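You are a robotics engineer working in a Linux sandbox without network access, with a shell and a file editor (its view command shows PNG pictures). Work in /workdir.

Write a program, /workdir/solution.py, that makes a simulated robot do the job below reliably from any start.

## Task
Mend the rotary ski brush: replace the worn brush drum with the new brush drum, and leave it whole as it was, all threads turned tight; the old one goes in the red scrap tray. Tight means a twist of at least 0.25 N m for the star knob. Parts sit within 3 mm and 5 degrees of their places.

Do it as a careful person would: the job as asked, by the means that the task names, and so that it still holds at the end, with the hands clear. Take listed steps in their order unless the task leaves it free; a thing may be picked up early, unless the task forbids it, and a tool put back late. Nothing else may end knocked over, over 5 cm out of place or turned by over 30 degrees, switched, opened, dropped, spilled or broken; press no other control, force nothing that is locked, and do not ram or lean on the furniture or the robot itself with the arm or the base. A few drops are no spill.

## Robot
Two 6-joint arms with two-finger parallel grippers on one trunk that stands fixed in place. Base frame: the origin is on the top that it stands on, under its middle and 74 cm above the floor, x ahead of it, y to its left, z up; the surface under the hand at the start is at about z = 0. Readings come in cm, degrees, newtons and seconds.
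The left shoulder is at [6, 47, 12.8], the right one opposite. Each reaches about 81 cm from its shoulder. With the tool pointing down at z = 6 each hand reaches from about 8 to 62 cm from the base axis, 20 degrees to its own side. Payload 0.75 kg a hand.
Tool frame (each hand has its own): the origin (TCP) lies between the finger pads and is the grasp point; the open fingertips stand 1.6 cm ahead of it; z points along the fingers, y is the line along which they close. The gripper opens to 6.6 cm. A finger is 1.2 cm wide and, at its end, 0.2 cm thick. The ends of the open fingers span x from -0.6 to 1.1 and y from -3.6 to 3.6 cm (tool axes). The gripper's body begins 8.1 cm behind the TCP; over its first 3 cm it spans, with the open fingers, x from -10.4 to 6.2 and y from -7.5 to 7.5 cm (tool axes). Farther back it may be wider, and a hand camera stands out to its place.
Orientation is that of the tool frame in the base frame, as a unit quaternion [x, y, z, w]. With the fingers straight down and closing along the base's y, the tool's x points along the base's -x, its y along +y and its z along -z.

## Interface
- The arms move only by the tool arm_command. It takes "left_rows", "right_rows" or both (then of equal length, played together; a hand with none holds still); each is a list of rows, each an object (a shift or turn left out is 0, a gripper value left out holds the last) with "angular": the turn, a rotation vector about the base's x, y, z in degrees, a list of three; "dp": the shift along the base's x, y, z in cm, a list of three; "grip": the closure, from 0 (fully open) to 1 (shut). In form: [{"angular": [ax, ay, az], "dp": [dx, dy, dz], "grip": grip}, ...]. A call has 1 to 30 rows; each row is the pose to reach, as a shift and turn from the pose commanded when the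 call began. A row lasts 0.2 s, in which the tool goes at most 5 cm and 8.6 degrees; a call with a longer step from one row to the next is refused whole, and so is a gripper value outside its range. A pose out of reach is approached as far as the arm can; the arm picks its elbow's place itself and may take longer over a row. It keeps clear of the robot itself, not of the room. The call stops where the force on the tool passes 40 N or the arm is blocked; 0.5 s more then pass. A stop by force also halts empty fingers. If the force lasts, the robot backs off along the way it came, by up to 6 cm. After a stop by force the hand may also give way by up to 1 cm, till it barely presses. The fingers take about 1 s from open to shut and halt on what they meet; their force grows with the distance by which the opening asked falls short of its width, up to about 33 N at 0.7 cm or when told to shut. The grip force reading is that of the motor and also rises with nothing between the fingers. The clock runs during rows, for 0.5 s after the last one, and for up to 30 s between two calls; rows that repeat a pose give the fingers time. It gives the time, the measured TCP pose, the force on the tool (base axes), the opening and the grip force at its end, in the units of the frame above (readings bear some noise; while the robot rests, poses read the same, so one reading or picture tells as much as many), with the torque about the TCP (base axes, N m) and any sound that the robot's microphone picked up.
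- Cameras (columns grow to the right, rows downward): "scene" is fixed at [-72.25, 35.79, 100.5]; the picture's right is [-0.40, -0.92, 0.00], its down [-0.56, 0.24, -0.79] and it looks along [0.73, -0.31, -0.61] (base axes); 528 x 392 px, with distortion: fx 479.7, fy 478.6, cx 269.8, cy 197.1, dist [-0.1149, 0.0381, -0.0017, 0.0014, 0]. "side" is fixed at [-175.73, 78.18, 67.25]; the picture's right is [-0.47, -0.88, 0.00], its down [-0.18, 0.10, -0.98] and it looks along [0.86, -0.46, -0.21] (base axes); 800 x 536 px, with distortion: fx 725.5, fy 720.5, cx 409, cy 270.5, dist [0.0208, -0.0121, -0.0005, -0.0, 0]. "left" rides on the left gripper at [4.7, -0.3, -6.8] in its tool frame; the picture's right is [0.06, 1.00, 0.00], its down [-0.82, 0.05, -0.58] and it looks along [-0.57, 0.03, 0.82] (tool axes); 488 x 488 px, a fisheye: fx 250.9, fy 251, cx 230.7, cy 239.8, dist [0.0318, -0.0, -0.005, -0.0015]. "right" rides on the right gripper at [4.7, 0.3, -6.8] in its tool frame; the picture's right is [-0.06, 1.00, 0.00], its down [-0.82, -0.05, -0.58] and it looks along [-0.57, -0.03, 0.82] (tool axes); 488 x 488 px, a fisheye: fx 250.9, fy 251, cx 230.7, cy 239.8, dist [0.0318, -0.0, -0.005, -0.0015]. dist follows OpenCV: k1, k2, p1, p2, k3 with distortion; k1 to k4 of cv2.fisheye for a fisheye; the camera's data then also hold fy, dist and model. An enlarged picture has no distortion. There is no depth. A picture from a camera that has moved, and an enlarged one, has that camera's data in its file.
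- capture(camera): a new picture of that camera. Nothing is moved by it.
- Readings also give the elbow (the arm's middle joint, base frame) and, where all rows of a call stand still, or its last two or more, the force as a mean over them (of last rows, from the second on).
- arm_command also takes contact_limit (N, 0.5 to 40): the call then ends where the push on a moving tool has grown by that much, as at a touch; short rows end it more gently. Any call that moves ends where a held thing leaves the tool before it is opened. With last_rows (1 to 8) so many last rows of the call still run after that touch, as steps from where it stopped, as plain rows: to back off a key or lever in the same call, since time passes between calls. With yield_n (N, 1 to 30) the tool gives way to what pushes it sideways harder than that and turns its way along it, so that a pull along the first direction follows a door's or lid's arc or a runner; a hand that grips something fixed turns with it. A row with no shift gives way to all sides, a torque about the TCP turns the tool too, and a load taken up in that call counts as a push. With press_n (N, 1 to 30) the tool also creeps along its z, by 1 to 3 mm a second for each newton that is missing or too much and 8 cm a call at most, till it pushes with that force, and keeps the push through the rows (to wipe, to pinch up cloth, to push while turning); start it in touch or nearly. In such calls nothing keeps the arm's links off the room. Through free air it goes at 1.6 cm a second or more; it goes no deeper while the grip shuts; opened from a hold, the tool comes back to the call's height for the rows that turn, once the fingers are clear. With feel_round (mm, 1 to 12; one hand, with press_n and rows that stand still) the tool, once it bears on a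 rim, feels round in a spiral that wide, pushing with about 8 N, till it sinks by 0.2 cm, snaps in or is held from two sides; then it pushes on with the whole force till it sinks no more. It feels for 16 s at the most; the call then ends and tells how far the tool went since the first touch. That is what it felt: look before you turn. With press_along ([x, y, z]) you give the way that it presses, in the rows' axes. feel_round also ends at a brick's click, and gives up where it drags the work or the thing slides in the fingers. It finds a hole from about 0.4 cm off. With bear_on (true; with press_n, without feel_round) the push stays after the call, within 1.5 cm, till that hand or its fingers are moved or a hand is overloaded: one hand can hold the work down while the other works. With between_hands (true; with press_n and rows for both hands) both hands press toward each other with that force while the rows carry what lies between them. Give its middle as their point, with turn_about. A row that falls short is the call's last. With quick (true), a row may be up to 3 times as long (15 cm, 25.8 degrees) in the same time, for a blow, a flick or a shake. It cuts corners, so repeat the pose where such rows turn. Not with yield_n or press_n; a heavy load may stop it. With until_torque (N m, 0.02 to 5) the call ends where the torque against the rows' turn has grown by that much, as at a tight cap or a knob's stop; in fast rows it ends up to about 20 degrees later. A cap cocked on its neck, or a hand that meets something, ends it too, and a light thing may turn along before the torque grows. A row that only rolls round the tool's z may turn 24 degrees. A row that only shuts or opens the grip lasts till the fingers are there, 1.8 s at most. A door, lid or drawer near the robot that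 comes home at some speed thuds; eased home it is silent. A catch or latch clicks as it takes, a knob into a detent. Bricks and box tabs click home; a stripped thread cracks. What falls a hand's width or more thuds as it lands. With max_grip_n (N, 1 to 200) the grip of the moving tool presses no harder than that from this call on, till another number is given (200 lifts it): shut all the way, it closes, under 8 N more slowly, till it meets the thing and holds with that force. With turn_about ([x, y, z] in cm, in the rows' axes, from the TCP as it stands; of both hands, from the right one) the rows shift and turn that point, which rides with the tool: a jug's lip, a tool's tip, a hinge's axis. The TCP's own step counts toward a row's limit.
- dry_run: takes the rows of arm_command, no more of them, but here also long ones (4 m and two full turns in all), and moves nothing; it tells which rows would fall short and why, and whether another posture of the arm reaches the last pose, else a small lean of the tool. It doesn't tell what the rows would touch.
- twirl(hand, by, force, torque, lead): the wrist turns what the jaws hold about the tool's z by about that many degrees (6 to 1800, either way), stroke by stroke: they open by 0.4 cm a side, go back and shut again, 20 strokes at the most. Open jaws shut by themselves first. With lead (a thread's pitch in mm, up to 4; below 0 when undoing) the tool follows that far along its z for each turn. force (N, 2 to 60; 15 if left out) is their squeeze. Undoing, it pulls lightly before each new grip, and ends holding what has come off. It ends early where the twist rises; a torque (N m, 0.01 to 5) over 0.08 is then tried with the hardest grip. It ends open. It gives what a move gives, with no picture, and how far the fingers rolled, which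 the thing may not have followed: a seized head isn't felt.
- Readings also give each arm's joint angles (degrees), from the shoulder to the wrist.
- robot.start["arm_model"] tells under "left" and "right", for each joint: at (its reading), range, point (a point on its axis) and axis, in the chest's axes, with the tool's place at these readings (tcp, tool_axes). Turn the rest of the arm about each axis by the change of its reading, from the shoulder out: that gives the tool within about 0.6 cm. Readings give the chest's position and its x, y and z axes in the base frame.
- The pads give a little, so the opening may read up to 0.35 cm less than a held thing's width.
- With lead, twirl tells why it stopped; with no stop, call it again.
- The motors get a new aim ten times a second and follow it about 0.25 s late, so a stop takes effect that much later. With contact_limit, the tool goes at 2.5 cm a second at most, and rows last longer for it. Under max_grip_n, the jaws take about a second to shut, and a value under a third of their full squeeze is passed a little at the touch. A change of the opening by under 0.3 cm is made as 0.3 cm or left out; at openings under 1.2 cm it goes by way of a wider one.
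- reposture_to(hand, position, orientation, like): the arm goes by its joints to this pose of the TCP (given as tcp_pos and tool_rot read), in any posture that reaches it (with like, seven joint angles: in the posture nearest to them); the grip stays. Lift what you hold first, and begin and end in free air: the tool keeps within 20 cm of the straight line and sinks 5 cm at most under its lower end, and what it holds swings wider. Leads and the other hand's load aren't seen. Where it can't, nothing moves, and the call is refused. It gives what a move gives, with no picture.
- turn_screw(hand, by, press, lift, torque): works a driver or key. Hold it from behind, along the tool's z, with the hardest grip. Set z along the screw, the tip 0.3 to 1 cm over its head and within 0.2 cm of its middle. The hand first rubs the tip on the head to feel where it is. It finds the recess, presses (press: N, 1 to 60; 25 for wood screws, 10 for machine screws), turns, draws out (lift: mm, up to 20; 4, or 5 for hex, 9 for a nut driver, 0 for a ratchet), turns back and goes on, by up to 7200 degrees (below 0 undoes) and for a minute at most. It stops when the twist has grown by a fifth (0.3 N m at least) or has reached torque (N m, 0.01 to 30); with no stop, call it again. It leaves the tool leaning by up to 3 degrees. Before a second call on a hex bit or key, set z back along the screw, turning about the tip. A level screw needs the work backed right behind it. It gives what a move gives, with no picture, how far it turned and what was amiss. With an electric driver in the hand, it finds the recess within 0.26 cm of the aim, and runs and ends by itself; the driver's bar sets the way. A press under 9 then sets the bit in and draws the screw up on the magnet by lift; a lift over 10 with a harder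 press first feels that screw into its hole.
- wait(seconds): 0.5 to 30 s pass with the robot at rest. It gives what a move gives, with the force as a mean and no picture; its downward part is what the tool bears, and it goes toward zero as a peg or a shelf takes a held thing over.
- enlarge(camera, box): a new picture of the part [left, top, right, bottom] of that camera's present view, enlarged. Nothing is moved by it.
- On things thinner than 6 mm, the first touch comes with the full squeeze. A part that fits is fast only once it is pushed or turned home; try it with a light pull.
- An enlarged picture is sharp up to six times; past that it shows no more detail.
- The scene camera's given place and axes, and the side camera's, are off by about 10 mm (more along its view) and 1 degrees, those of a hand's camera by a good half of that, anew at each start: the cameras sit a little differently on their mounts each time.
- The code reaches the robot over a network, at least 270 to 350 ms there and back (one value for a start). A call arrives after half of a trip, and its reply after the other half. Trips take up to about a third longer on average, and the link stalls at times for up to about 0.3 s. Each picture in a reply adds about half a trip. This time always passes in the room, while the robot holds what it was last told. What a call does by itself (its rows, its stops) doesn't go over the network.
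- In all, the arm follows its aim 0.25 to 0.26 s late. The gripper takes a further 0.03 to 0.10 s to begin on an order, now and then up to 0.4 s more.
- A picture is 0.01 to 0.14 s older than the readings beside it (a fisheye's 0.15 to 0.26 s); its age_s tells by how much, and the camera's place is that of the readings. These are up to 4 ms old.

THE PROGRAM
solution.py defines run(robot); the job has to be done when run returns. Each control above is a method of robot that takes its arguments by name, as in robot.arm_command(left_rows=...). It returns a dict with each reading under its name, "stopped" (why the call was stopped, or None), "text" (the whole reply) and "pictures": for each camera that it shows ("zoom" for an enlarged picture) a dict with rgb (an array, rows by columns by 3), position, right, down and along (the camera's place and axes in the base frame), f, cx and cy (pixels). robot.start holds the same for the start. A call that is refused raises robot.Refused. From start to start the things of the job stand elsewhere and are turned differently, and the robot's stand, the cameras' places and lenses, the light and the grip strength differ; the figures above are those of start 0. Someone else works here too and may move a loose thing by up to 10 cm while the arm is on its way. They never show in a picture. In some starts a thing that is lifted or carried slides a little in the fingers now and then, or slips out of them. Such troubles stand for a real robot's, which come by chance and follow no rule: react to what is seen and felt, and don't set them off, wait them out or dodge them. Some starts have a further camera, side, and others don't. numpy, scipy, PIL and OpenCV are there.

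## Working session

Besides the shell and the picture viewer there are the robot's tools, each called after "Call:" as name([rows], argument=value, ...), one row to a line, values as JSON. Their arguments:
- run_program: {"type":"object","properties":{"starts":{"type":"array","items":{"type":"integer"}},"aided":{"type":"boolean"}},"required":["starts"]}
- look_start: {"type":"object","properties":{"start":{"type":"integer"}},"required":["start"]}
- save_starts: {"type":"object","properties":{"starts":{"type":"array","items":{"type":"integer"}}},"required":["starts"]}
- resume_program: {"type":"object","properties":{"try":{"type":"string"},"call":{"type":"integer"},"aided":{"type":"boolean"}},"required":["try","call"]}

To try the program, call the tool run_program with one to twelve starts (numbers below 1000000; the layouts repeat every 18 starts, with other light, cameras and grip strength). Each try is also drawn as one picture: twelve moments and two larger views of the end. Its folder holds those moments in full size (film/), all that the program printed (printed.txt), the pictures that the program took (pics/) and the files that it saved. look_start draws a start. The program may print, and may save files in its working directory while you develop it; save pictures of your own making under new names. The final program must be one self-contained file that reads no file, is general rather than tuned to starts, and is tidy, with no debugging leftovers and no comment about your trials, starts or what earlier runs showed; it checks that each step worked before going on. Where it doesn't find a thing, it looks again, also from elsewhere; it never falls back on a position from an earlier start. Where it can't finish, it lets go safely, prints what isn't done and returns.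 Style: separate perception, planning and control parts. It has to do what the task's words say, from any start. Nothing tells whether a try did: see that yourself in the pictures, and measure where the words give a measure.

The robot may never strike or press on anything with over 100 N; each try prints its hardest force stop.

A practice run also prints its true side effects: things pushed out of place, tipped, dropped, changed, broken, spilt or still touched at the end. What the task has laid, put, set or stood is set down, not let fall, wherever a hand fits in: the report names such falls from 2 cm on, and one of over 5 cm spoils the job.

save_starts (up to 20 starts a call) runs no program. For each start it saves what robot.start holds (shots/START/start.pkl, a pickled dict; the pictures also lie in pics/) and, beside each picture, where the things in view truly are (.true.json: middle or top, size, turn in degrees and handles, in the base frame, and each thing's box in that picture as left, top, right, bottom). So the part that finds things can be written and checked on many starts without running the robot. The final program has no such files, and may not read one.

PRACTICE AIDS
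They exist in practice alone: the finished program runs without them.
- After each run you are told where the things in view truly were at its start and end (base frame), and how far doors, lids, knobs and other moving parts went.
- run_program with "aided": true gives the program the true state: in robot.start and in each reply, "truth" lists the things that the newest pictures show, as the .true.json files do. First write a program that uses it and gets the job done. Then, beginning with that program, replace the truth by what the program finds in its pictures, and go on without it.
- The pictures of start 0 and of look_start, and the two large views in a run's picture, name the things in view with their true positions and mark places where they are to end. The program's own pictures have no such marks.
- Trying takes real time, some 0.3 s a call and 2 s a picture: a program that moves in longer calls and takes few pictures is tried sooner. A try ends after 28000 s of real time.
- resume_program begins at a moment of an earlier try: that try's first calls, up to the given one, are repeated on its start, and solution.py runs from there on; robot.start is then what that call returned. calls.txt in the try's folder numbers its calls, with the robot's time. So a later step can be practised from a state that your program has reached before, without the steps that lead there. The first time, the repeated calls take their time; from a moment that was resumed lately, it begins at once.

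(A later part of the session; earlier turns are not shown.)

```bash
cd /workdir && cat src/*.py > solution.py && python3 dev/lint.py solution.py; python3 -c "import solution" && wc -l solution.py && diff solution.py old/solution_2242.py
```

```text
undefined set()
unused {'run'}
unused attrs set()
2016 solution.py
860c860
< USUAL_REACH, LEAST_REACH = 32.0, 24.0
---
> USUAL_REACH = 32.0
1141,1149d1140
<     def crossing(self, first, last, inward):
<         """The arm's sweep from one pose to another, bent this far toward the shoulder if the arm can do that."""
<         across = self.arm.sweep(first, last)
<         middle = across[(len(across) - 1) // 2]
<         bend = moved(middle, -inward * heading(self.outward(middle)))
<         if inward and apart(bend, pose(self.arm.shoulder)) > LEAST_REACH and self.freedom(bend) > 1:
<             return self.arm.sweep(first, bend) + self.arm.sweep(bend, last)
<         return across
< 
1151c1142
<         """The lowest clear way to target: up, across and down. It takes a detour only if it must."""
---
>         """The lowest clear way to target: up, across and down."""
1157,1168c1148,1156
<         for inward in (0, 6, 12):
<             for height in np.arange(min(start[2, 3], target[2, 3]), 42, 2.0):
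<                 ends = [at_height(end, max(height, end[2, 3])) for end in (start, target)]
<                 if min(map(self.freedom, ends)) > (-1 if best else -20):
<                     across = self.crossing(*ends, inward)
<                     room = min(map(self.room, across))
<                     if room > best_room + 0.3 or room >= enough:
<                         best, best_room = line(start, ends[0]) + across + line(ends[1], target), room
<                     if room >= enough:
<                         return best
<             if best_room > 0.5:
<                 break
---
>         for height in np.arange(min(start[2, 3], target[2, 3]), 42, 2.0):
>             ends = [at_height(end, max(height, end[2, 3])) for end in (start, target)]
>             if min(map(self.freedom, ends)) > (-1 if best else -20):
>                 across = self.arm.sweep(*ends)
>                 room = min(map(self.room, across))
>                 if room > best_room + 0.3 or room >= enough:
>                     best, best_room = line(start, ends[0]) + across + line(ends[1], target), room
>                 if room >= enough:
>                     break
```

Call:
run_program(starts=[20016,20035,20054,20073,20092,20111,20130,20149,20168,20187,20206,20225])

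```text
start 20016: the program ran to its end; ended at 972 s after 474 calls; force stops 0; side effects: none; picture: runs/055_start20016/film.png
truly, at the start (base frame, cm): new brush drum middle [12.2, 0.0, 3.5], turned -148.0 degrees; clamp disc middle [3.5, -16.3, 10.4], turned -45.0 degrees; dust guard middle [4.4, -15.4, 7.8], turned -45.0 degrees; star knob middle [3.5, -16.3, 13.5], turned -45.0 degrees; worn brush drum middle [3.5, -16.3, 6.3], turned -45.0 degrees; scrap top [31.1, -26.8, 0.4], turned 177.0 degrees; red scrap tray middle [31.1, -26.8, 1.5], turned 177.0 degrees; leaflet middle [45.2, -7.3, 13.3], turned -51.0 degrees
truly, at the end (base frame, cm): new brush drum middle [3.6, -16.2, 6.3], turned -106.0 degrees; clamp disc middle [3.6, -16.2, 10.4], turned -45.0 degrees; dust guard middle [4.4, -15.3, 7.8], turned -46.0 degrees; star knob middle [3.6, -16.3, 13.5], turned -16.0 degrees; worn brush drum middle [31.2, -26.9, 3.9], turned -95.0 degrees; scrap top [31.1, -26.8, 0.4], turned 177.0 degrees; red scrap tray middle [31.1, -26.8, 1.5], turned 177.0 degrees; leaflet middle [45.2, -7.3, 13.3], turned -51.0 degrees
The star knob is tight: it took a twist of 0.48 N m.
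The brush is mended.

start 20035: the program ran to its end; ended at 971 s after 476 calls; force stops 0; side effects: none; picture: runs/055_start20035/film.png
truly, at the start (base frame, cm): new brush drum middle [32.2, -25.2, 3.5], turned 38.0 degrees; clamp disc middle [7.1, -12.7, 10.4], turned -45.0 degrees; dust guard middle [7.9, -11.9, 7.8], turned -45.0 degrees; star knob middle [7.1, -12.7, 13.5], turned -45.0 degrees; worn brush drum middle [7.1, -12.7, 6.3], turned -45.0 degrees; scrap top [19.6, -33.8, 0.4], turned -115.0 degrees; red scrap tray middle [19.6, -33.8, 1.5], turned -115.0 degrees
truly, at the end (base frame, cm): new brush drum middle [7.1, -12.7, 6.3], turned 135.0 degrees; clamp disc middle [7.0, -12.6, 10.4], turned -48.0 degrees; dust guard middle [7.9, -11.8, 7.8], turned -45.0 degrees; star knob middle [7.1, -12.7, 13.5], turned -18.0 degrees; worn brush drum middle [19.8, -33.8, 3.9], turned -75.0 degrees; scrap top [19.6, -33.8, 0.4], turned -115.0 degrees; red scrap tray middle [19.6, -33.8, 1.5], turned -115.0 degrees
The star knob is tight: it took a twist of 0.49 N m.
The brush is mended.

start 20054: the program ran to its end; ended at 973 s after 483 calls; force stops 0; side effects: none; picture: runs/055_start20054/film.png
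truly, at the start (base frame, cm): new brush drum middle [49.7, -30.4, 3.5], turned 180.0 degrees; clamp disc middle [10.6, -16.3, 10.4], turned -45.0 degrees; dust guard middle [11.5, -15.4, 7.8], turned -45.0 degrees; star knob middle [10.6, -16.3, 13.5], turned -45.0 degrees; worn brush drum middle [10.6, -16.3, 6.3], turned -45.0 degrees; scrap top [34.3, -25.2, 0.4], turned 67.0 degrees; red scrap tray middle [34.3, -25.2, 1.5], turned 67.0 degrees; brush stand middle [10.6, -16.3, 6.6], turned -45.0 degrees; leaflet middle [56.9, -8.5, 13.3], turned -54.0 degrees
truly, at the end (base frame, cm): new brush drum middle [10.6, -16.3, 6.3], turned -46.0 degrees; clamp disc middle [10.6, -16.2, 10.4], turned -48.0 degrees; dust guard middle [11.5, -15.4, 7.8], turned -45.0 degrees; star knob middle [10.6, -16.3, 13.5], turned -66.0 degrees; worn brush drum middle [34.3, -25.5, 3.9], turned -95.0 degrees; scrap top [34.3, -25.1, 0.4], turned 67.0 degrees; red scrap tray middle [34.3, -25.1, 1.5], turned 67.0 degrees; leaflet middle [56.9, -8.5, 13.3], turned -54.0 degrees
The star knob is tight: it took a twist of 0.45 N m.
The brush is mended.

start 20073: the program ran to its end; ended at 996 s after 487 calls; force stops 0; side effects: none; picture: runs/055_start20073/film.png
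truly, at the start (base frame, cm): new brush drum middle [16.2, -36.3, 3.5], turned 112.0 degrees; clamp disc middle [3.5, -16.3, 10.4], turned -45.0 degrees; dust guard middle [4.4, -15.4, 7.8], turned -45.0 degrees; star knob middle [3.5, -16.3, 13.5], turned -45.0 degrees; worn brush drum middle [3.5, -16.3, 6.3], turned -45.0 degrees; scrap top [24.4, -24.6, 0.4], turned 66.0 degrees; red scrap tray middle [24.4, -24.6, 1.5], turned 66.0 degrees
truly, at the end (base frame, cm): new brush drum middle [3.7, -16.3, 6.3], turned 74.0 degrees; clamp disc middle [3.7, -16.2, 10.4], turned -59.0 degrees; dust guard middle [4.5, -15.5, 7.8], turned -47.0 degrees; star knob middle [3.7, -16.3, 13.5], turned -18.0 degrees; worn brush drum middle [24.9, -24.7, 3.9], turned -65.0 degrees; scrap top [24.4, -24.6, 0.4], turned 66.0 degrees; red scrap tray middle [24.4, -24.6, 1.5], turned 66.0 degrees; leaflet middle [41.3, -4.0, 13.3], turned -38.0 degrees
Trouble: the fingers met something on their way down
The star knob is tight: it took a twist of 0.44 N m.
The brush is mended.

start 20092: the program ran to its end; ended at 949 s after 480 calls; force stops 0; side effects: none; picture: runs/055_start20092/film.png
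truly, at the start (base frame, cm): new brush drum middle [17.5, -20.1, 3.5], turned 9.0 degrees; clamp disc middle [3.5, -16.3, 10.4], turned -45.0 degrees; dust guard middle [4.4, -15.4, 7.8], turned -45.0 degrees; star knob middle [3.5, -16.3, 13.5], turned -45.0 degrees; worn brush drum middle [3.5, -16.3, 6.3], turned -45.0 degrees; scrap top [52.3, -27.9, 0.4], turned 60.0 degrees; red scrap tray middle [52.3, -27.9, 1.5], turned 60.0 degrees; leaflet middle [32.8, 7.0, 13.3], turned -36.0 degrees; brush stand middle [3.5, -16.3, 6.6], turned -45.0 degrees
truly, at the end (base frame, cm): new brush drum middle [3.6, -16.2, 6.3], turned 15.0 degrees; clamp disc middle [3.6, -16.2, 10.4], turned -47.0 degrees; dust guard middle [4.5, -15.3, 7.8], turned -46.0 degrees; star knob middle [3.7, -16.3, 13.5], turned -33.0 degrees; worn brush drum middle [52.4, -28.0, 3.9], turned -66.0 degrees; scrap top [52.3, -27.9, 0.4], turned 60.0 degrees; red scrap tray middle [52.3, -27.9, 1.5], turned 60.0 degrees; leaflet middle [32.8, 7.0, 13.3], turned -36.0 degrees
The star knob is tight: it took a twist of 0.49 N m.
The brush is mended.

start 20111: the program ran to its end; ended at 998 s after 497 calls; force stops 0; side effects: none; picture: runs/055_start20111/film.png
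truly, at the start (base frame, cm): new brush drum middle [25.4, -36.1, 3.5], turned 178.0 degrees; clamp disc middle [10.6, -16.3, 10.4], turned -45.0 degrees; dust guard middle [11.5, -15.4, 7.8], turned -45.0 degrees; star knob middle [10.6, -16.3, 13.5], turned -45.0 degrees; worn brush drum middle [10.6, -16.3, 6.3], turned -45.0 degrees; scrap top [32.5, -18.4, 0.4], turned 20.0 degrees; red scrap tray middle [32.5, -18.4, 1.5], turned 20.0 degrees; brush stand middle [10.6, -16.3, 6.6], turned -45.0 degrees
truly, at the end (base frame, cm): new brush drum middle [10.6, -16.2, 6.3], turned -105.0 degrees; clamp disc middle [10.6, -16.2, 10.4], turned -34.0 degrees; dust guard middle [11.5, -15.3, 7.8], turned -44.0 degrees; star knob middle [10.7, -16.2, 13.5], turned -67.0 degrees; worn brush drum middle [32.6, -18.3, 3.9], turned -75.0 degrees; scrap top [32.5, -18.4, 0.4], turned 20.0 degrees; red scrap tray middle [32.5, -18.4, 1.5], turned 20.0 degrees
The star knob is tight: it took a twist of 0.51 N m.
The brush is mended.

start 20130: the program ran to its end; ended at 1012 s after 472 calls; force stops 0; side effects: none; picture: runs/055_start20130/film.png
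truly, at the start (base frame, cm): new brush drum middle [55.6, -25.6, 3.5], turned 0.0 degrees; clamp disc middle [10.6, -16.3, 10.4], turned -45.0 degrees; dust guard middle [11.5, -15.4, 7.8], turned -45.0 degrees; star knob middle [10.6, -16.3, 13.5], turned -45.0 degrees; worn brush drum middle [10.6, -16.3, 6.3], turned -45.0 degrees; scrap top [39.5, -21.8, 0.4], turned -160.0 degrees; red scrap tray middle [39.5, -21.8, 1.5], turned -160.0 degrees
truly, at the end (base frame, cm): new brush drum middle [10.6, -16.3, 6.3], turned 75.0 degrees; clamp disc middle [10.6, -16.2, 10.4], turned -45.0 degrees; dust guard middle [11.4, -15.4, 7.8], turned -44.0 degrees; star knob middle [10.6, -16.3, 13.5], turned -16.0 degrees; worn brush drum middle [39.5, -21.7, 3.9], turned -85.0 degrees; scrap top [39.5, -21.8, 0.4], turned -160.0 degrees; red scrap tray middle [39.5, -21.8, 1.5], turned -160.0 degrees
The star knob is tight: it took a twist of 0.55 N m.
The brush is mended.

start 20149: the program ran to its end; ended at 992 s after 497 calls; force stops 0; side effects: none; picture: runs/055_start20149/film.png
truly, at the start (base frame, cm): new brush drum middle [15.4, -35.8, 3.5], turned 41.0 degrees; clamp disc middle [10.6, -16.3, 10.4], turned -45.0 degrees; dust guard middle [11.5, -15.4, 7.8], turned -45.0 degrees; star knob middle [10.6, -16.3, 13.5], turned -45.0 degrees; worn brush drum middle [10.6, -16.3, 6.3], turned -45.0 degrees; scrap top [33.3, -10.6, 0.4], turned -18.0 degrees; brush stand middle [10.6, -16.3, 6.6], turned -45.0 degrees
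truly, at the end (base frame, cm): new brush drum middle [10.5, -16.3, 6.3], turned -45.0 degrees; clamp disc middle [10.6, -16.2, 10.4], turned -47.0 degrees; dust guard middle [11.4, -15.3, 7.8], turned -45.0 degrees; star knob middle [10.6, -16.3, 13.5], turned -68.0 degrees; worn brush drum middle [33.0, -9.8, 3.9], turned -125.0 degrees; scrap top [33.3, -10.6, 0.4], turned -18.0 degrees; red scrap tray middle [33.3, -10.6, 1.5], turned -18.0 degrees
Trouble: the arm was stopped on its way
The star knob is tight: it took a twist of 0.49 N m.
The brush is mended.

start 20168: the program ran to its end; ended at 988 s after 472 calls; force stops 0; side effects: none; picture: runs/055_start20168/film.png
truly, at the start (base frame, cm): new brush drum middle [15.8, -29.5, 3.5], turned -105.0 degrees; clamp disc middle [10.6, -16.3, 10.4], turned -45.0 degrees; dust guard middle [11.5, -15.4, 7.8], turned -45.0 degrees; star knob middle [10.6, -16.3, 13.5], turned -45.0 degrees; worn brush drum middle [10.6, -16.3, 6.3], turned -45.0 degrees; scrap top [37.4, -26.5, 0.4], turned -165.0 degrees; red scrap tray middle [37.4, -26.5, 1.5], turned -165.0 degrees; leaflet middle [52.2, -4.5, 13.3], turned -40.0 degrees; brush stand middle [10.6, -16.3, 6.6], turned -45.0 degrees
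truly, at the end (base frame, cm): new brush drum middle [10.7, -16.2, 6.3], turned -106.0 degrees; clamp disc middle [10.7, -16.2, 10.4], turned -51.0 degrees; dust guard middle [11.5, -15.3, 7.8], turned -45.0 degrees; star knob middle [10.7, -16.3, 13.5], turned -69.0 degrees; worn brush drum middle [37.4, -26.4, 3.9], turned -94.0 degrees; scrap top [37.4, -26.5, 0.4], turned -165.0 degrees; red scrap tray middle [37.4, -26.5, 1.5], turned -165.0 degrees; leaflet middle [52.2, -4.5, 13.3], turned -40.0 degrees
The star knob is tight: it took a twist of 0.50 N m.
The brush is mended.

start 20187: the program ran to its end; ended at 1052 s after 542 calls; force stops 0; side effects: none; picture: runs/055_start20187/film.png
truly, at the start (base frame, cm): new brush drum middle [46.7, -31.5, 3.5], turned 107.0 degrees; clamp disc middle [10.6, -16.3, 10.4], turned -45.0 degrees; dust guard middle [11.5, -15.4, 7.8], turned -45.0 degrees; star knob middle [10.6, -16.3, 13.5], turned -45.0 degrees; worn brush drum middle [10.6, -16.3, 6.3], turned -45.0 degrees; scrap top [33.0, -19.4, 0.4], turned 17.0 degrees; red scrap tray middle [33.0, -19.4, 1.5], turned 17.0 degrees; brush stand middle [10.6, -16.3, 6.6], turned -45.0 degrees
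truly, at the end (base frame, cm): new brush drum middle [10.6, -16.3, 6.3], turned 74.0 degrees; clamp disc middle [10.6, -16.2, 10.4], turned -40.0 degrees; dust guard middle [11.5, -15.4, 7.8], turned -45.0 degrees; star knob middle [10.6, -16.3, 13.5], turned -68.0 degrees; worn brush drum middle [33.0, -19.0, 3.9], turned -112.0 degrees; scrap top [32.9, -19.3, 0.4], turned 17.0 degrees; red scrap tray middle [32.9, -19.3, 1.5], turned 17.0 degrees
Trouble: the new drum slipped out of the fingers
The star knob is tight: it took a twist of 0.46 N m.
The brush is mended.

start 20206: the program ran to its end; ended at 1582 s after 754 calls; force stops 0; side effects: none; picture: runs/055_start20206/film.png
truly, at the start (base frame, cm): new brush drum middle [54.5, -29.7, 3.5], turned 87.0 degrees; clamp disc middle [10.6, -16.3, 10.4], turned -45.0 degrees; dust guard middle [11.5, -15.4, 7.8], turned -45.0 degrees; star knob middle [10.6, -16.3, 13.5], turned -45.0 degrees; worn brush drum middle [10.6, -16.3, 6.3], turned -45.0 degrees; scrap top [29.5, -37.1, 0.4], turned -179.0 degrees; red scrap tray middle [29.5, -37.1, 1.5], turned -179.0 degrees
truly, at the end (base frame, cm): new brush drum middle [10.6, -16.2, 6.3], turned -165.0 degrees; clamp disc middle [10.5, -16.2, 10.4], turned -47.0 degrees; dust guard middle [11.5, -15.5, 7.8], turned -45.0 degrees; star knob middle [10.6, -16.3, 13.5], turned -11.0 degrees; worn brush drum middle [29.5, -37.3, 3.9], turned -103.0 degrees; scrap top [29.5, -37.0, 0.4], turned -179.0 degrees; red scrap tray middle [29.5, -37.0, 1.5], turned -179.0 degrees; leaflet middle [58.3, -7.8, 13.3], turned -48.0 degrees
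Trouble: the dust guard is askew
Trouble: the dust guard slipped out of the fingers
Trouble: the hand has no room to pinch the dust guard
Trouble: the hand has no room to pinch the dust guard
Trouble: the hand has no room to pinch the dust guard
Trouble: the hand has no room to pinch the dust guard
Trouble: the hand has no room to pinch the dust guard
Trouble: the hand has no room to pinch the dust guard
Trouble: the star knob sits badly in the fingers
The star knob is tight: it took a twist of 0.45 N m.
The brush is mended.

start 20225: the program ran to its end; ended at 1101 s after 558 calls; force stops 0; side effects: none; picture: runs/055_start20225/film.png
truly, at the start (base frame, cm): new brush drum middle [40.0, -30.8, 3.5], turned 134.0 degrees; clamp disc middle [3.5, -16.3, 10.4], turned -45.0 degrees; dust guard middle [4.4, -15.4, 7.8], turned -45.0 degrees; star knob middle [3.5, -16.3, 13.5], turned -45.0 degrees; worn brush drum middle [3.5, -16.3, 6.3], turned -45.0 degrees; scrap top [21.9, -27.8, 0.4], turned 92.0 degrees; red scrap tray middle [21.9, -27.8, 1.5], turned 92.0 degrees; leaflet middle [50.4, -10.2, 13.3], turned -43.0 degrees; brush stand middle [3.5, -16.3, 6.6], turned -45.0 degrees
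truly, at the end (base frame, cm): new brush drum middle [4.6, -16.4, 6.3], turned -172.0 degrees; clamp disc middle [4.6, -16.3, 10.4], turned -43.0 degrees; dust guard middle [5.5, -15.7, 7.8], turned -54.0 degrees; star knob middle [4.6, -16.4, 13.5], turned -27.0 degrees; worn brush drum middle [22.0, -27.4, 3.9], turned -56.0 degrees; scrap top [21.9, -27.8, 0.4], turned 92.0 degrees; red scrap tray middle [21.9, -27.8, 1.5], turned 92.0 degrees; leaflet middle [50.4, -10.2, 13.3], turned -43.0 degrees
Trouble: the worn drum slipped out of the fingers
Trouble: the dust guard slipped out of the fingers
The star knob is tight: it took a twist of 0.53 N m.
The brush is mended.
```

View /workdir/runs/055_start20225/film.png

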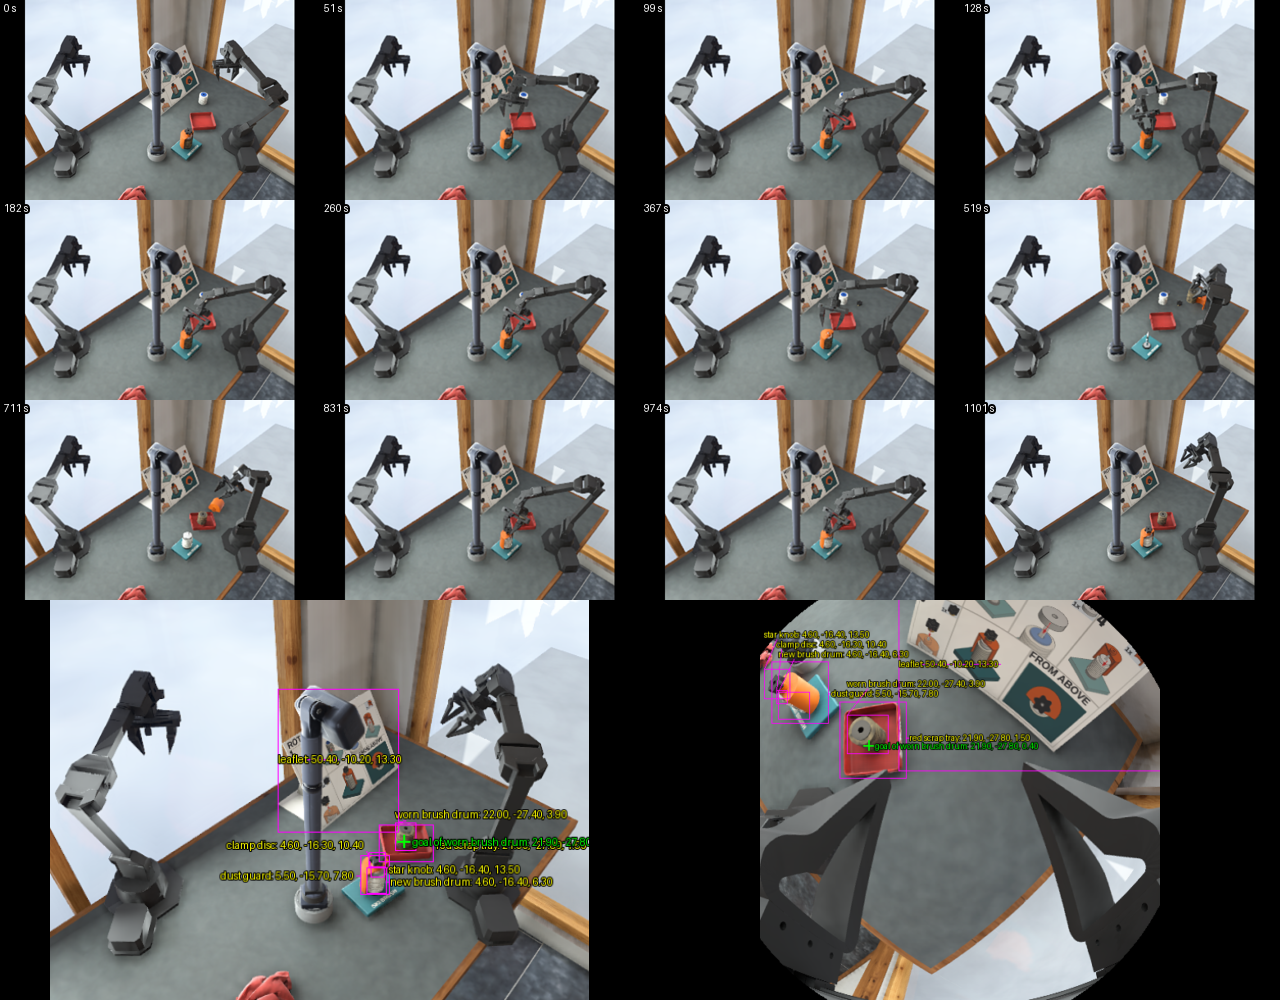

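```bash
cd /workdir && cp solution.py old/solution_2335.py && cat src/70_job.py
```

```text
# =============================================================================
# Control: looking about
# =============================================================================

SURVEY = (((38, -40, 32), -90), ((33, -22, 32), -70), ((15, -22, 30), -30))         # TCP, azimuth of the wrist
WIDER_SURVEY = (((22, -8, 32), -40), ((48, -22, 32), -110), ((42, -52, 32), -110), ((24, -36, 32), -60))
STATIONS = ((0, 24, 0, 38), (6, 21, -56, 35), (0, 18, -31, 42), (12, 22, -10, 42),  # how far back, height,
            (6, 19, 0, 20), (0, 19, 0, 55), (0, 18, 29, 42), (0, 18, 0, 38))        # swing of the wrist, lean


class Scout:
    """Takes the camera to things and keeps the table's record of them true."""

    def __init__(self, arm, table, planner):
        self.arm, self.table, self.planner = arm, table, planner
        self.pictures = [arm.lens.picture]
        self.calibrated = False
        self.stand_in_doubt = False

    def travel(self, target, opening=None):
        self.arm.follow(self.planner.route(target), opening)

    def tour(self, stops):
        for position, azimuth in stops:
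            self.travel(hand_pose(position, azimuth, 35))
            yield self.arm.look()

    def close_up(self, thing, place, reach):
        return self.arm.look_at(apply(place, thing.face * UP), thing.radius + reach + 0.3)

    def sight(self, thing, place, **leeway):
        """The thing's pose as it is seen from here, near place, or None."""
        return sight(self.close_up(thing, place, leeway["reach"]), thing, place, **leeway)

    def get_bearings(self):
        """Maps the top, finds the things on it, and calibrates the arm against the brush."""
        if not (calibrate_mount(self.arm, self.pictures[0]) or calibrate_mount(self.arm, self.arm.look().picture)):
            self.arm.mount = self.arm.stated_mount
        self.pictures += [view.picture for view in self.tour(SURVEY if len(self.pictures) == 1 else WIDER_SURVEY)]
        self.table.places.clear()
        places = self.read_survey(STAND, NEW_DRUM, TRAY)[STAND]
        self.record(STAND, self.confirm([WHOLE_BRUSH], places[:3], reach=6, rise=1.6, turn=12, tilt=(5, 5))[1])
        self.record(STAND, plumbed(self.table.places[STAND], SHAFT_TIP))
        self.table.map_clutter()
        self.calibrate()
        for thing, places in self.read_survey(NEW_DRUM, TRAY).items():
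            self.record(thing, self.confirm([thing], places[:3], reach=2.5, turn=12)[1])
        self.table.map_clutter()
        self.calibrated = True

    def read_survey(self, *things):
        """Maps the top with each thing at its most likely place. Gives all the likely places of each."""
        views, places = [self.arm.view(picture) for picture in self.pictures], {}
        self.table.map_bare(views)
        for thing in things:
            places[thing] = likely_places(self.looks_of(thing)[:1], views, self.table)
            self.record(thing, next(iter(places[thing]), None))
        self.table.map_clutter()
        return places

    def confirm(self, forms, places, height=OVER_ALL, **leeway):
        """Looks closely at each place till it sees one of these forms. Gives that form and its pose, or None twice."""
        for place in places:
            try:
                viewpoint = self.planner.viewpoint(place, back=16 if self.arm.load else 4, height=height)
            except NoRoom:
                continue
            self.travel(viewpoint)
            view = self.close_up(max(forms, key=lambda form: form.radius), place, leeway["reach"])
            form, seen = identify(view, forms, place, **leeway)
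            if seen is not None:
                return form, seen
        return None, None

    def looks_of(self, thing):
        return [WHOLE_BRUSH] if thing is STAND and GUARD in self.table.stack else forms_of(thing)

    def record(self, thing, place):
        if place is None:
            raise Mishap(f"the {thing.name} is not to be seen")
        self.table.places[thing] = place

    def calibrate(self):
        arm, planner, brush, sightings = self.arm, self.planner, self.table.places[STAND], []
        middle = azimuth_of(planner.viewpoint(brush, back=0, height=20))
        for back, height, swing, lean in STATIONS:
            stations = [hand_pose(brush[:3, 3] + height * UP + far * heading(middle + swing), middle + swing, lean)
                        for far in back + np.array([0, 1.5, 3, 5])]
            for station in [tool for tool in stations if planner.freedom(tool) > 1 and planner.room(tool) > 0][:1]:
                self.travel(station)
                view = arm.look_at(apply(brush, 6 * UP), 10.5)
                seen = sight(view, WHOLE_BRUSH, brush, reach=3, rise=1.6, turn=6, tilt=(5, 5))
                if seen is not None:
                    sightings.append((view.joints, inverse(view.camera) @ seen))
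                    brush = plumbed(seen, SHAFT_TIP)
        self.record(STAND, calibrate_joints(arm, sightings) if len(sightings) >= 4 else None)

    def search(self, thing):
        """Looks for a thing that has left its place, and may have fallen over: from above there, then from all over."""
        table, forms, loose = self.table, self.looks_of(thing), thing not in (STAND, TRAY)
        last, tried = table.places[thing], []
        self.travel(self.planner.viewpoint(last, back=10 * bool(self.arm.load), height=OVER_ALL))
        if loose:
            del table.places[thing]
        for view in itertools.chain([self.arm.look()], self.tour(SURVEY + WIDER_SURVEY)):
            places = likely_places(forms, [view], table)
            places = [place for place in places if all(apart(place, old) > 3 for old in tried)]
            places = sorted(places, key=lambda place: apart(place, last) > 14)[:3]
            tried += places
            places = [pose(table.grounded(place[:3, 3]), place[:3, :3]) if loose else place for place in places]
            form, seen = self.confirm(forms, places, height=22, reach=2.5, rise=0.8 * loose, turn=180 if loose else 12)
            if seen is not None:
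                # The plate keeps its front, and a drum topples with its top away from where it fell.
                front = yaw_toward(seen[:3, 3] - last[:3, 3]) if loose else yaw_of(last)
                turned_back = form.period == 180 and abs(wrap(yaw_of(seen) - front)) > 90
                return self.record(form if loose else thing, moved(seen, turn=180 * turned_back * UP))
        self.record(thing, None)

    def refresh(self, thing, **leeway):
        """Brings the record of a thing up to date. Tells whether it was about where it had been."""
        place = self.table.places[thing]
        seen = self.sight(thing, place, reach=2.2, **leeway)
        if seen is None:
            self.search(thing)
            if thing not in self.table.places:
                raise Mishap(f"the {thing.name} has tipped")
            return False
        self.record(thing, seen)
        return apart(seen, place) < 1.2 and abs(wrap(yaw_of(seen) - yaw_of(place), thing.period or 360)) < 8

    def look_past_load(self, thing):
        height = max(20, 15 + self.arm.load.grasp)
        self.travel(self.planner.viewpoint(self.table.places[thing], back=16, height=height))

    def check_stand(self):
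        """With a part in the hand, sees that the stand is still in its place, unless a doubt has just been settled."""
        if self.stand_in_doubt:
            self.stand_in_doubt = False
            return
        stack = self.table.stack
        top, place = (stack[-1], self.table.seat(stack[-1])) if stack else (STAND, self.table.places[STAND])
        self.look_past_load(STAND)
        seen = self.sight(top, place, reach=1.5, turn=12)
        self.stand_in_doubt = seen is None or apart(seen, place) > 0.8
        if self.stand_in_doubt:
            raise Mishap("the stand is not seen where it was")

    def inspect(self, thing, height=18.5, rise=0.0):
        """Measures a thing from right above it."""
        for _ in range(4):
            self.travel(self.planner.viewpoint(self.table.places[thing], back=0, height=height), FULL_OPENING)
            if self.refresh(thing, turn=12, rise=rise):
                return
        raise Mishap(f"the {thing.name} cannot be measured")

    def seated(self, part):
        """The part's pose on the shaft, or None if it is not seen in its seat."""
        self.inspect(STAND)
        seat = moved(self.table.seat(part), THREAD / 2 * (part is KNOB) * UP)
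        view = self.close_up(part, seat, 0.5)
        for reach, rise in ((0.5, 0.8), (0.15, 0)):
            seen = sight(view, part, seat, reach=reach, rise=rise)
            if seen is not None and apart(seen, seat) < 0.4 and abs(seen[2, 3] - seat[2, 3]) < 0.8:
                return seen
        return None

    def caught(self, part):
        """The part's pose if, from high up and aslant, it is seen caught on the shaft above its seat; else None."""
        seat = self.table.seat(part)
        self.travel(self.planner.viewpoint(seat, back=12, height=26))
        rise = (SHAFT_TIP + 0.5 - part.bore - part.seat) / 2
        midway = moved(seat, rise * UP)
        view = self.close_up(part, midway, 1 + rise / 2)
        seen = sight(view, part, midway, reach=0.8, rise=rise, turn=180, tilt=(6, 6))
        if seen is None:
            return None
        seen = plumbed(seen, part.face)
        return seen if apart(seen, seat) < 0.8 < seen[2, 3] - part.seat else None

    def approach(self, part):
        """Brings the hand over a part on the top, till it sees it there. Gives the pose to grasp it in."""
        for _ in range(6):
            place, tool = self.table.places[part], self.planner.picking_up(part)
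            self.travel(moved(tool, 4.5 * UP), FULL_OPENING)
            if self.refresh(part, rise=0.8):
                return self.table.places[part] @ inverse(place) @ tool
        raise Mishap(f"the {part.name} cannot be made out")

    def measure_hold(self):
        """Sees how the part now sits in the fingers, for it may have slid. Tells whether it could be seen."""
        arm, part = self.arm, self.arm.load
        view = arm.look_at(apply(arm.pose @ arm.hold, part.face * UP), part.radius + 1, through_load=True)
        seen = sight(view, part, view.tool @ arm.hold, reach=0.8, rise=1.2, tilt=(5 * (part.face > 5), 0))
        if seen is not None:
            arm.hold = inverse(view.tool) @ seen
        return seen is not None


# =============================================================================
# Control: handling the parts
# =============================================================================

class Handler:
    """Takes parts off the shaft or the top, and puts them there."""

    def __init__(self, scout):
        self.scout, self.arm, self.table, self.planner = scout, scout.arm, scout.table, scout.planner
        self.tries = []             # the part on the top that it is after, once for each try at it
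        self.asides = itertools.cycle((0, 0.7, -0.7))

    def reach_in(self, tool, opening, side=UP):
        """Comes straight to this pose from that side, feeling for anything in the way."""
        self.arm.go(moved(tool, 2.6 * side), opening)
        if self.arm.lower([moved(tool, far * side) for far in (1.5, 0.7, 0)]) and self.arm.height > tool[2, 3] + 0.6:
            raise Mishap("the fingers met something on their way down")

    def retreat(self):
        """Takes the empty hand straight up and opens it."""
        arm = self.arm
        arm.go(at_height(arm.pose, max(arm.height, 19)), arm.opening + 1.5)
        arm.grip(FULL_OPENING)

    def grasp(self, part, place, tool, side=UP):
        """Takes hold of the part at place with the hand in this pose, and lifts it a little."""
        arm = self.arm
        self.reach_in(tool, part.width + 2.2, side)
        arm.grip(0)
        if abs(arm.opening - part.width) > WIDTH_LEEWAY:
            raise Mishap(f"the fingers missed the {part.name}")
        self.lift(part, place)

    def lift(self, part, place):
        arm = self.arm
        arm.load, arm.hold = part, inverse(arm.pose) @ place
        self.table.forget(part)
        self.tries.clear()
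        arm.go(moved(arm.goal, 1.5 * UP))

    def lift_over_shaft(self):
        foot = (self.arm.pose @ self.arm.hold)[2, 3]
        self.arm.go(moved(self.arm.goal, max(0, SHAFT_TIP + 2 - foot) * UP))

    def take_off(self, part):
        seen = self.scout.seated(part)
        if seen is None:
            self.table.forget(part)
            raise Mishap(f"the {part.name} is not seen on the shaft")
        self.draw_off(part, upright(self.table.seat(part)[:3, 3], yaw_of(seen)))

    def draw_off(self, part, place):
        """Takes a part that is at this place on the shaft, from right above."""
        tool = moved(self.planner.taking_off(part), gap(place, self.table.seat(part))[:3])
        self.scout.travel(at_height(tool, self.arm.height))
        self.grasp(part, place, tool)
        self.lift_over_shaft()

    def pick_up(self, part):
        self.stand_up(part)
        self.tries.append(part)
        try:
            tool = self.scout.approach(part)
        except NoRoom:
            self.rearrange(part)
            raise
        self.grasp(part, self.table.places[part], tool)

    def stand_up(self, part):
        """Sets a part on its foot if it has fallen over. That may take more than one go."""
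        for _ in range(4):
            if not self.table.form_of(part).fallen:
                return
            self.rearrange(self.table.form_of(part))
        raise Mishap(f"the {part.name} does not stand")

    def rearrange(self, part):
        """Takes a part by the fingertips, however it lies, and sets it down in free space."""
        self.tries.append(part)
        self.scout.inspect(part, height=12, rise=0.8)
        pinch = self.planner.pinching(part)
        tool = self.table.places[part] @ pinch.tool
        self.scout.travel(tool @ pose(-RUN_UP * UP), part.width + 2.2)
        self.grasp(pinch.form, tool @ pinch.hold, tool, side=-tool[:3, 2])
        self.arm.go(at_height(self.arm.goal, 14))
        self.park()

    def make_room(self):
        """Pushes a part into the open once two tries have failed to take it where it is."""
        part = self.table.form_of(self.tries[-1]) if len(self.tries) > 1 else None
        if part:
            self.tries.clear()
            self.scout.inspect(part, height=part.size[3] + 8, rise=0.8)
            first, last, shift = self.planner.shoving(part, next(self.asides))
            self.scout.travel(moved(first, 4.5 * UP), opening=0)
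            self.reach_in(first, opening=0)
            self.arm.follow(line(first, last, 0.8), free=False)
            self.table.places[part] = moved(self.table.places[part], shift)
            self.retreat()
            self.scout.search(part)

    def let_go(self):
        arm, part = self.arm, self.arm.load
        arm.ease()
        arm.load = None
        arm.go(moved(arm.goal, 4.5 * UP), part.width + 1.1)

    def set_down(self, tool):
        """Stands the held part where it would be with the hand in this pose, feeling for the ground."""
        arm, part = self.arm, self.arm.load
        position = (tool @ arm.hold)[:3, 3]
        self.scout.travel(moved(tool, 3 * UP))
        self.scout.measure_hold()
        tool = putting(arm.hold, position, azimuth_of(tool))
        arm.go(moved(tool, 1.4 * UP))
        if not arm.lower(line(arm.goal, moved(tool, -1.8 * UP), 0.4)):
            raise Mishap(f"there is nothing under the {part.name}")
        place = arm.pose @ arm.hold
        self.table.places[part] = upright(place[:3, 3], yaw_of(place))
        self.let_go()
        self.scout.refresh(part, rise=0.8)

    def park(self):
        self.set_down(self.planner.parking(self.arm.load, self.arm.hold))

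    def hover_over_shaft(self, tool):
        """Holds the part's bore just over the shaft. Gives the hand's pose with the part in its seat."""
        arm, part = self.arm, self.arm.load
        self.scout.check_stand()
        self.scout.travel(moved(tool, (SHAFT_TIP + 2 - part.seat) * UP))
        if not self.scout.measure_hold():
            raise Mishap(f"the {part.name} sits badly in the fingers")
        if part.key:
            ends = self.planner.seatings(part, arm.hold)
            tool = min(ends, key=lambda end: abs(wrap(azimuth_of(end) - azimuth_of(tool))))
        else:
            tool = putting(arm.hold, self.table.seat(part)[:3, 3], azimuth_of(tool))
        if self.planner.freedom(tool) < 0.5:
            raise Mishap(f"the {part.name} sits too crookedly in the fingers")
        arm.settle(moved(tool, (SHAFT_TIP + 0.5 - part.seat - part.bore) * UP))
        return tool

    def put_on(self):
        """Slides the held part down the shaft to its seat."""
        arm, part = self.arm, self.arm.load
        tool = self.hover_over_shaft(self.planner.seating(part, arm.hold))
        entered = moved(tool, (SHAFT_TIP - 0.7 - part.seat - part.bore) * UP)
        near = moved(tool, 0.8 * UP)
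        way = line(arm.goal, entered, 0.41) + line(entered, near, 1.0) + line(near, moved(tool, -1.2 * UP), 0.41)
        for _ in range(3):
            if not arm.lower(way):
                raise Mishap(f"the {part.name} missed the shaft")
            if arm.height < tool[2, 3] + 0.8:
                self.table.stack.append(part)
                self.let_go()
                return
            arm.feel_for_hole()
        raise Mishap(f"the {part.name} does not go onto the shaft")


# =============================================================================
# Control: turning the knob
# =============================================================================

UNDO, TIGHTEN = 1, -1
LEAD = 0.125 / 360              # cm to the degree
JAWS_APART = 5.4
TIGHT = 0.42                    # N m: well over what is asked, and under what turns the whole stand


class Turner:
    """Turns the knob a sixth of a turn at a time, by swinging the hand round the shaft."""

    def __init__(self, handler):
        self.handler, self.scout, self.arm, self.table = handler, handler.scout, handler.arm, handler.table
        self.undone = 0.0           # degrees from tight
        self.idle_twists = []       # what the twist reads while the knob runs freely
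        self.axis = self.yaw = self.middle = self.lean = None

    @property
    def knob(self):
        return upright(np.r_[self.axis, KNOB.seat + np.clip(self.undone * LEAD, 0, THREAD)], self.yaw)

    def tool(self, azimuth):
        return hand_pose(apply(self.knob, KNOB.grasp * UP), azimuth, self.lean)

    def arc(self, first, last, step=7.5):
        count = int(np.ceil(abs(last - first) / step - 0.3)) or 1
        return [self.tool(azimuth) for azimuth in np.linspace(first, last, count + 1)[1:]]

    def span(self, way):
        """The azimuths at which the next stroke begins, square to the knob's flats, and ends."""
        last = self.middle + 30 * way
        return last - way * ((way * (last - self.yaw) - 4) % 60 + 4), last

    def note(self, seen):
        if seen is None:
            self.table.forget(KNOB)
            raise Mishap("the knob is not seen on the shaft")
        self.axis, self.yaw = seen[:2, 3], yaw_of(seen)

    def reach(self, way):
        """Puts the open jaws round the knob."""
        self.note(self.scout.seated(KNOB))
        self.middle, self.lean = self.handler.planner.strokes(apply(self.knob, KNOB.grasp * UP))
        tool = self.tool(self.span(way)[0])
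        self.scout.travel(moved(tool, 3 * UP))
        self.arm.go(tool, JAWS_APART)

    def turn(self, first, last, opening=None):
        self.arm.follow(self.arc(first, last), opening, free=False)
        if abs(self.arm.opening - KNOB.width) > 0.3:
            raise Mishap("the fingers missed the knob")
        self.undone += last - first
        self.yaw = last

    def swing_back(self, way, look):
        self.arm.follow(self.arc(self.yaw, self.span(way)[0]), JAWS_APART)
        if look:
            self.note(self.scout.sight(KNOB, self.knob, reach=0.6, rise=0.4, turn=12))
            self.arm.go(self.tool(self.span(way)[0]))

    def take_off(self):
        self.reach(UNDO)
        for count in range(1, 50):
            self.turn(*self.span(UNDO), opening=0)
            if self.undone * LEAD > THREAD - 0.07 and self.arm.rises():
                self.handler.lift(KNOB, at_height(self.knob, self.arm.height - KNOB.grasp))
                return
            self.swing_back(UNDO, look=count % 8 == 1)
        raise Mishap("the knob does not come off")

    def start_thread(self):
        """Sets the held knob on the shaft and turns it till a light pull shows that it has caught."""
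        arm, seat = self.arm, self.table.seat(KNOB)
        self.axis = seat[:2, 3]
        self.middle, self.lean = self.handler.planner.strokes(apply(seat, (KNOB.grasp + THREAD) * UP))
        tool = self.handler.hover_over_shaft(putting(arm.hold, seat[:3, 3], self.middle + 25))
        if not arm.lower(line(arm.goal, moved(tool, -0.3 * UP), 0.3)):
            raise Mishap("the knob missed the shaft")
        pressing = at_height(tool, arm.height - 0.3)
        arm.follow([swung(pressing, seat[:3, 3], -turn) for turn in np.linspace(7, 50, 7)], free=False)
        if arm.rises():
            raise Mishap("the knob's thread did not catch")
        self.yaw = yaw_of(arm.pose @ arm.hold)
        self.undone = min(self.undone, THREAD / LEAD + 90) - 50
        self.table.stack.append(KNOB)
        self.handler.let_go()

    def tighten(self):
        """Runs the knob down, the last turns in small steps, till its twist has grown by TIGHT."""
        self.reach(TIGHTEN)
        for count in itertools.count(1):
            if self.creep() if self.undone < 240 and self.idle_twists else self.run_down():
                break
            if self.undone < -900:
                raise Mishap("the knob does not get tight")
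            self.swing_back(TIGHTEN, look=count % 8 == 1)
        print(f"The star knob is tight: it took a twist of {self.added_twist():.2f} N m.")
        self.arm.go(moved(self.arm.goal, 4 * UP), JAWS_APART)

    def added_twist(self):
        return self.arm.twist - np.median(self.idle_twists)

    def run_down(self):
        """One whole stroke. Tells whether the knob got tight in it."""
        self.turn(*self.span(TIGHTEN), opening=0)
        self.idle_twists.append(self.arm.twist)
        return self.added_twist() > TIGHT

    def creep(self):
        """The same in small steps. A twist that stays high but grows no more is all that the stand will bear."""
        first, last = self.span(TIGHTEN)
        self.arm.grip(0)
        twists = [0]
        while first > last:
            step = min(first - last, 12 if twists[-1] < 0.12 else 5)
            self.turn(first, first - step)
            first -= step
            twists.append(self.added_twist())
            if twists[-1] > TIGHT or min(twists[-4:]) > 0.75 * TIGHT:
                return True
        return False


# =============================================================================
# The job
# =============================================================================

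ATTEMPTS = 16                   # at one step


class Job:
    """The steps of the repair. Each can be begun anew from whatever a mishap has left."""

    def __init__(self, robot):
        self.robot = robot
        self.arm, self.table = Arm(robot), Table()
        self.planner = Planner(self.arm, self.table)
        self.scout = Scout(self.arm, self.table, self.planner)
        self.handler = Handler(self.scout)
        self.turner = Turner(self.handler)
        self.scrapped = False

    def steps(self):
        return [("find the things", self.scout.get_bearings),
                ("take off the star knob", lambda: self.remove(KNOB)),
                ("take off the dust guard", lambda: self.remove(GUARD)),
                ("take off the clamp disc", lambda: self.remove(DISC)),
                ("put the worn drum in the scrap tray", self.scrap),
                ("fit the new drum", lambda: self.fit(NEW_DRUM)),
                ("fit the clamp disc", lambda: self.fit(DISC)),
                ("fit the dust guard", lambda: self.fit(GUARD)),
                ("tighten the star knob", self.screw_on),
                ("check that the worn drum is in the tray", self.scrap)]

    def fetch(self, part):
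        if part not in self.table.stack:
            self.handler.pick_up(part)
        elif part is KNOB:
            self.turner.take_off()
        else:
            self.handler.take_off(part)

    def remove(self, part):
        if part in self.table.stack:
            self.fetch(part)
            self.handler.park()
        self.handler.stand_up(part)

    def in_tray(self):
        """Whether the worn drum stands in the tray, where the hand set it down."""
        drum = self.table.places.get(WORN_DRUM)
        if drum is None or not self.scrapped:
            return False
        return footprint_distance(drum[:3, 3], self.table.places[TRAY], TRAY) < -2.5

    def scrap(self):
        if not self.in_tray():
            self.scrapped = False
            self.fetch(WORN_DRUM)
            self.scout.look_past_load(TRAY)
            self.scout.refresh(TRAY, turn=12)
            self.handler.set_down(self.planner.choose(*self.planner.tray_poses(self.arm.hold), "reach into the tray"))
            self.scrapped = True
        self.scout.inspect(TRAY)
        self.scout.refresh(WORN_DRUM, rise=0.8)
        if not self.in_tray():
            raise Mishap("the worn drum is not in the tray")

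    def fit(self, part):
        if part not in self.table.stack:
            self.fetch(part)
            self.handler.put_on()
        seen = self.scout.seated(part)
        if seen is None:
            self.table.forget(part)
            raise Mishap(f"the {part.name} is not in its seat")
        if part is GUARD and self.askew(seen) > 2.5:
            self.fetch(part)
            raise Mishap("the dust guard is askew")

    def askew(self, guard):
        return abs(wrap(yaw_of(guard) - yaw_of(self.table.places[STAND])))

    def screw_on(self):
        if KNOB not in self.table.stack:
            self.fit(GUARD)
            self.fetch(KNOB)
            self.turner.start_thread()
        self.turner.tighten()
        guard = self.scout.seated(GUARD)
        if self.turner.undone > 800 or (guard is not None and self.askew(guard) > 4):
            self.fetch(KNOB)
            raise Mishap("the knob got tight with a part out of its seat")

    def look_for(self, part, where):
        """Finds a part that left the fingers over this place."""
        caught = None if part is KNOB else self.scout.caught(part)
        if caught is not None:
            self.handler.draw_off(part, caught)
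            self.handler.park()
        elif self.scout.seated(part) is not None:
            self.table.stack.append(part)
        else:
            self.table.places[part] = at_height(upright(where[:3, 3]), 0)
            self.scout.search(part)

    def recover(self):
        """Gets back to an empty hand in free air, with every part accounted for."""
        arm, table = self.arm, self.table
        if arm.load:
            if apart(arm.pose @ arm.hold, table.places[STAND]) < 5:
                self.handler.lift_over_shaft()
            self.handler.park()
        where = arm.pose
        self.handler.retreat()
        if self.scout.calibrated:
            for part in PARTS:
                if part not in table.stack and table.form_of(part) is None:
                    self.look_for(part, where)
            self.handler.make_room()
            self.scout.inspect(STAND)

    def insist(self, step):
        for attempt in range(ATTEMPTS):
            try:
                if attempt:
                    self.recover()
                step()
                return True
            except Exception as trouble:        # a mishap, a refused call or anything unforeseen
                print(f"Trouble: {trouble}")
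                self.planner.unlucky.append(self.planner.latest)
        return False

    def withdraw(self):
        """Sets down whatever is held and takes the hand up and away."""
        if self.arm.load:
            self.recover()
        self.arm.go(at_height(self.arm.pose, max(self.arm.height, 20)), FULL_OPENING)
        self.scout.travel(hand_pose(*SURVEY[0], 35))


def run(robot):
    job = Job(robot)
    steps = job.steps()
    while steps and job.insist(steps[0][1]):
        steps.pop(0)
    job.insist(job.withdraw)
    print("Not done: " + "; ".join(name for name, _ in steps) if steps else "The brush is mended.")
```

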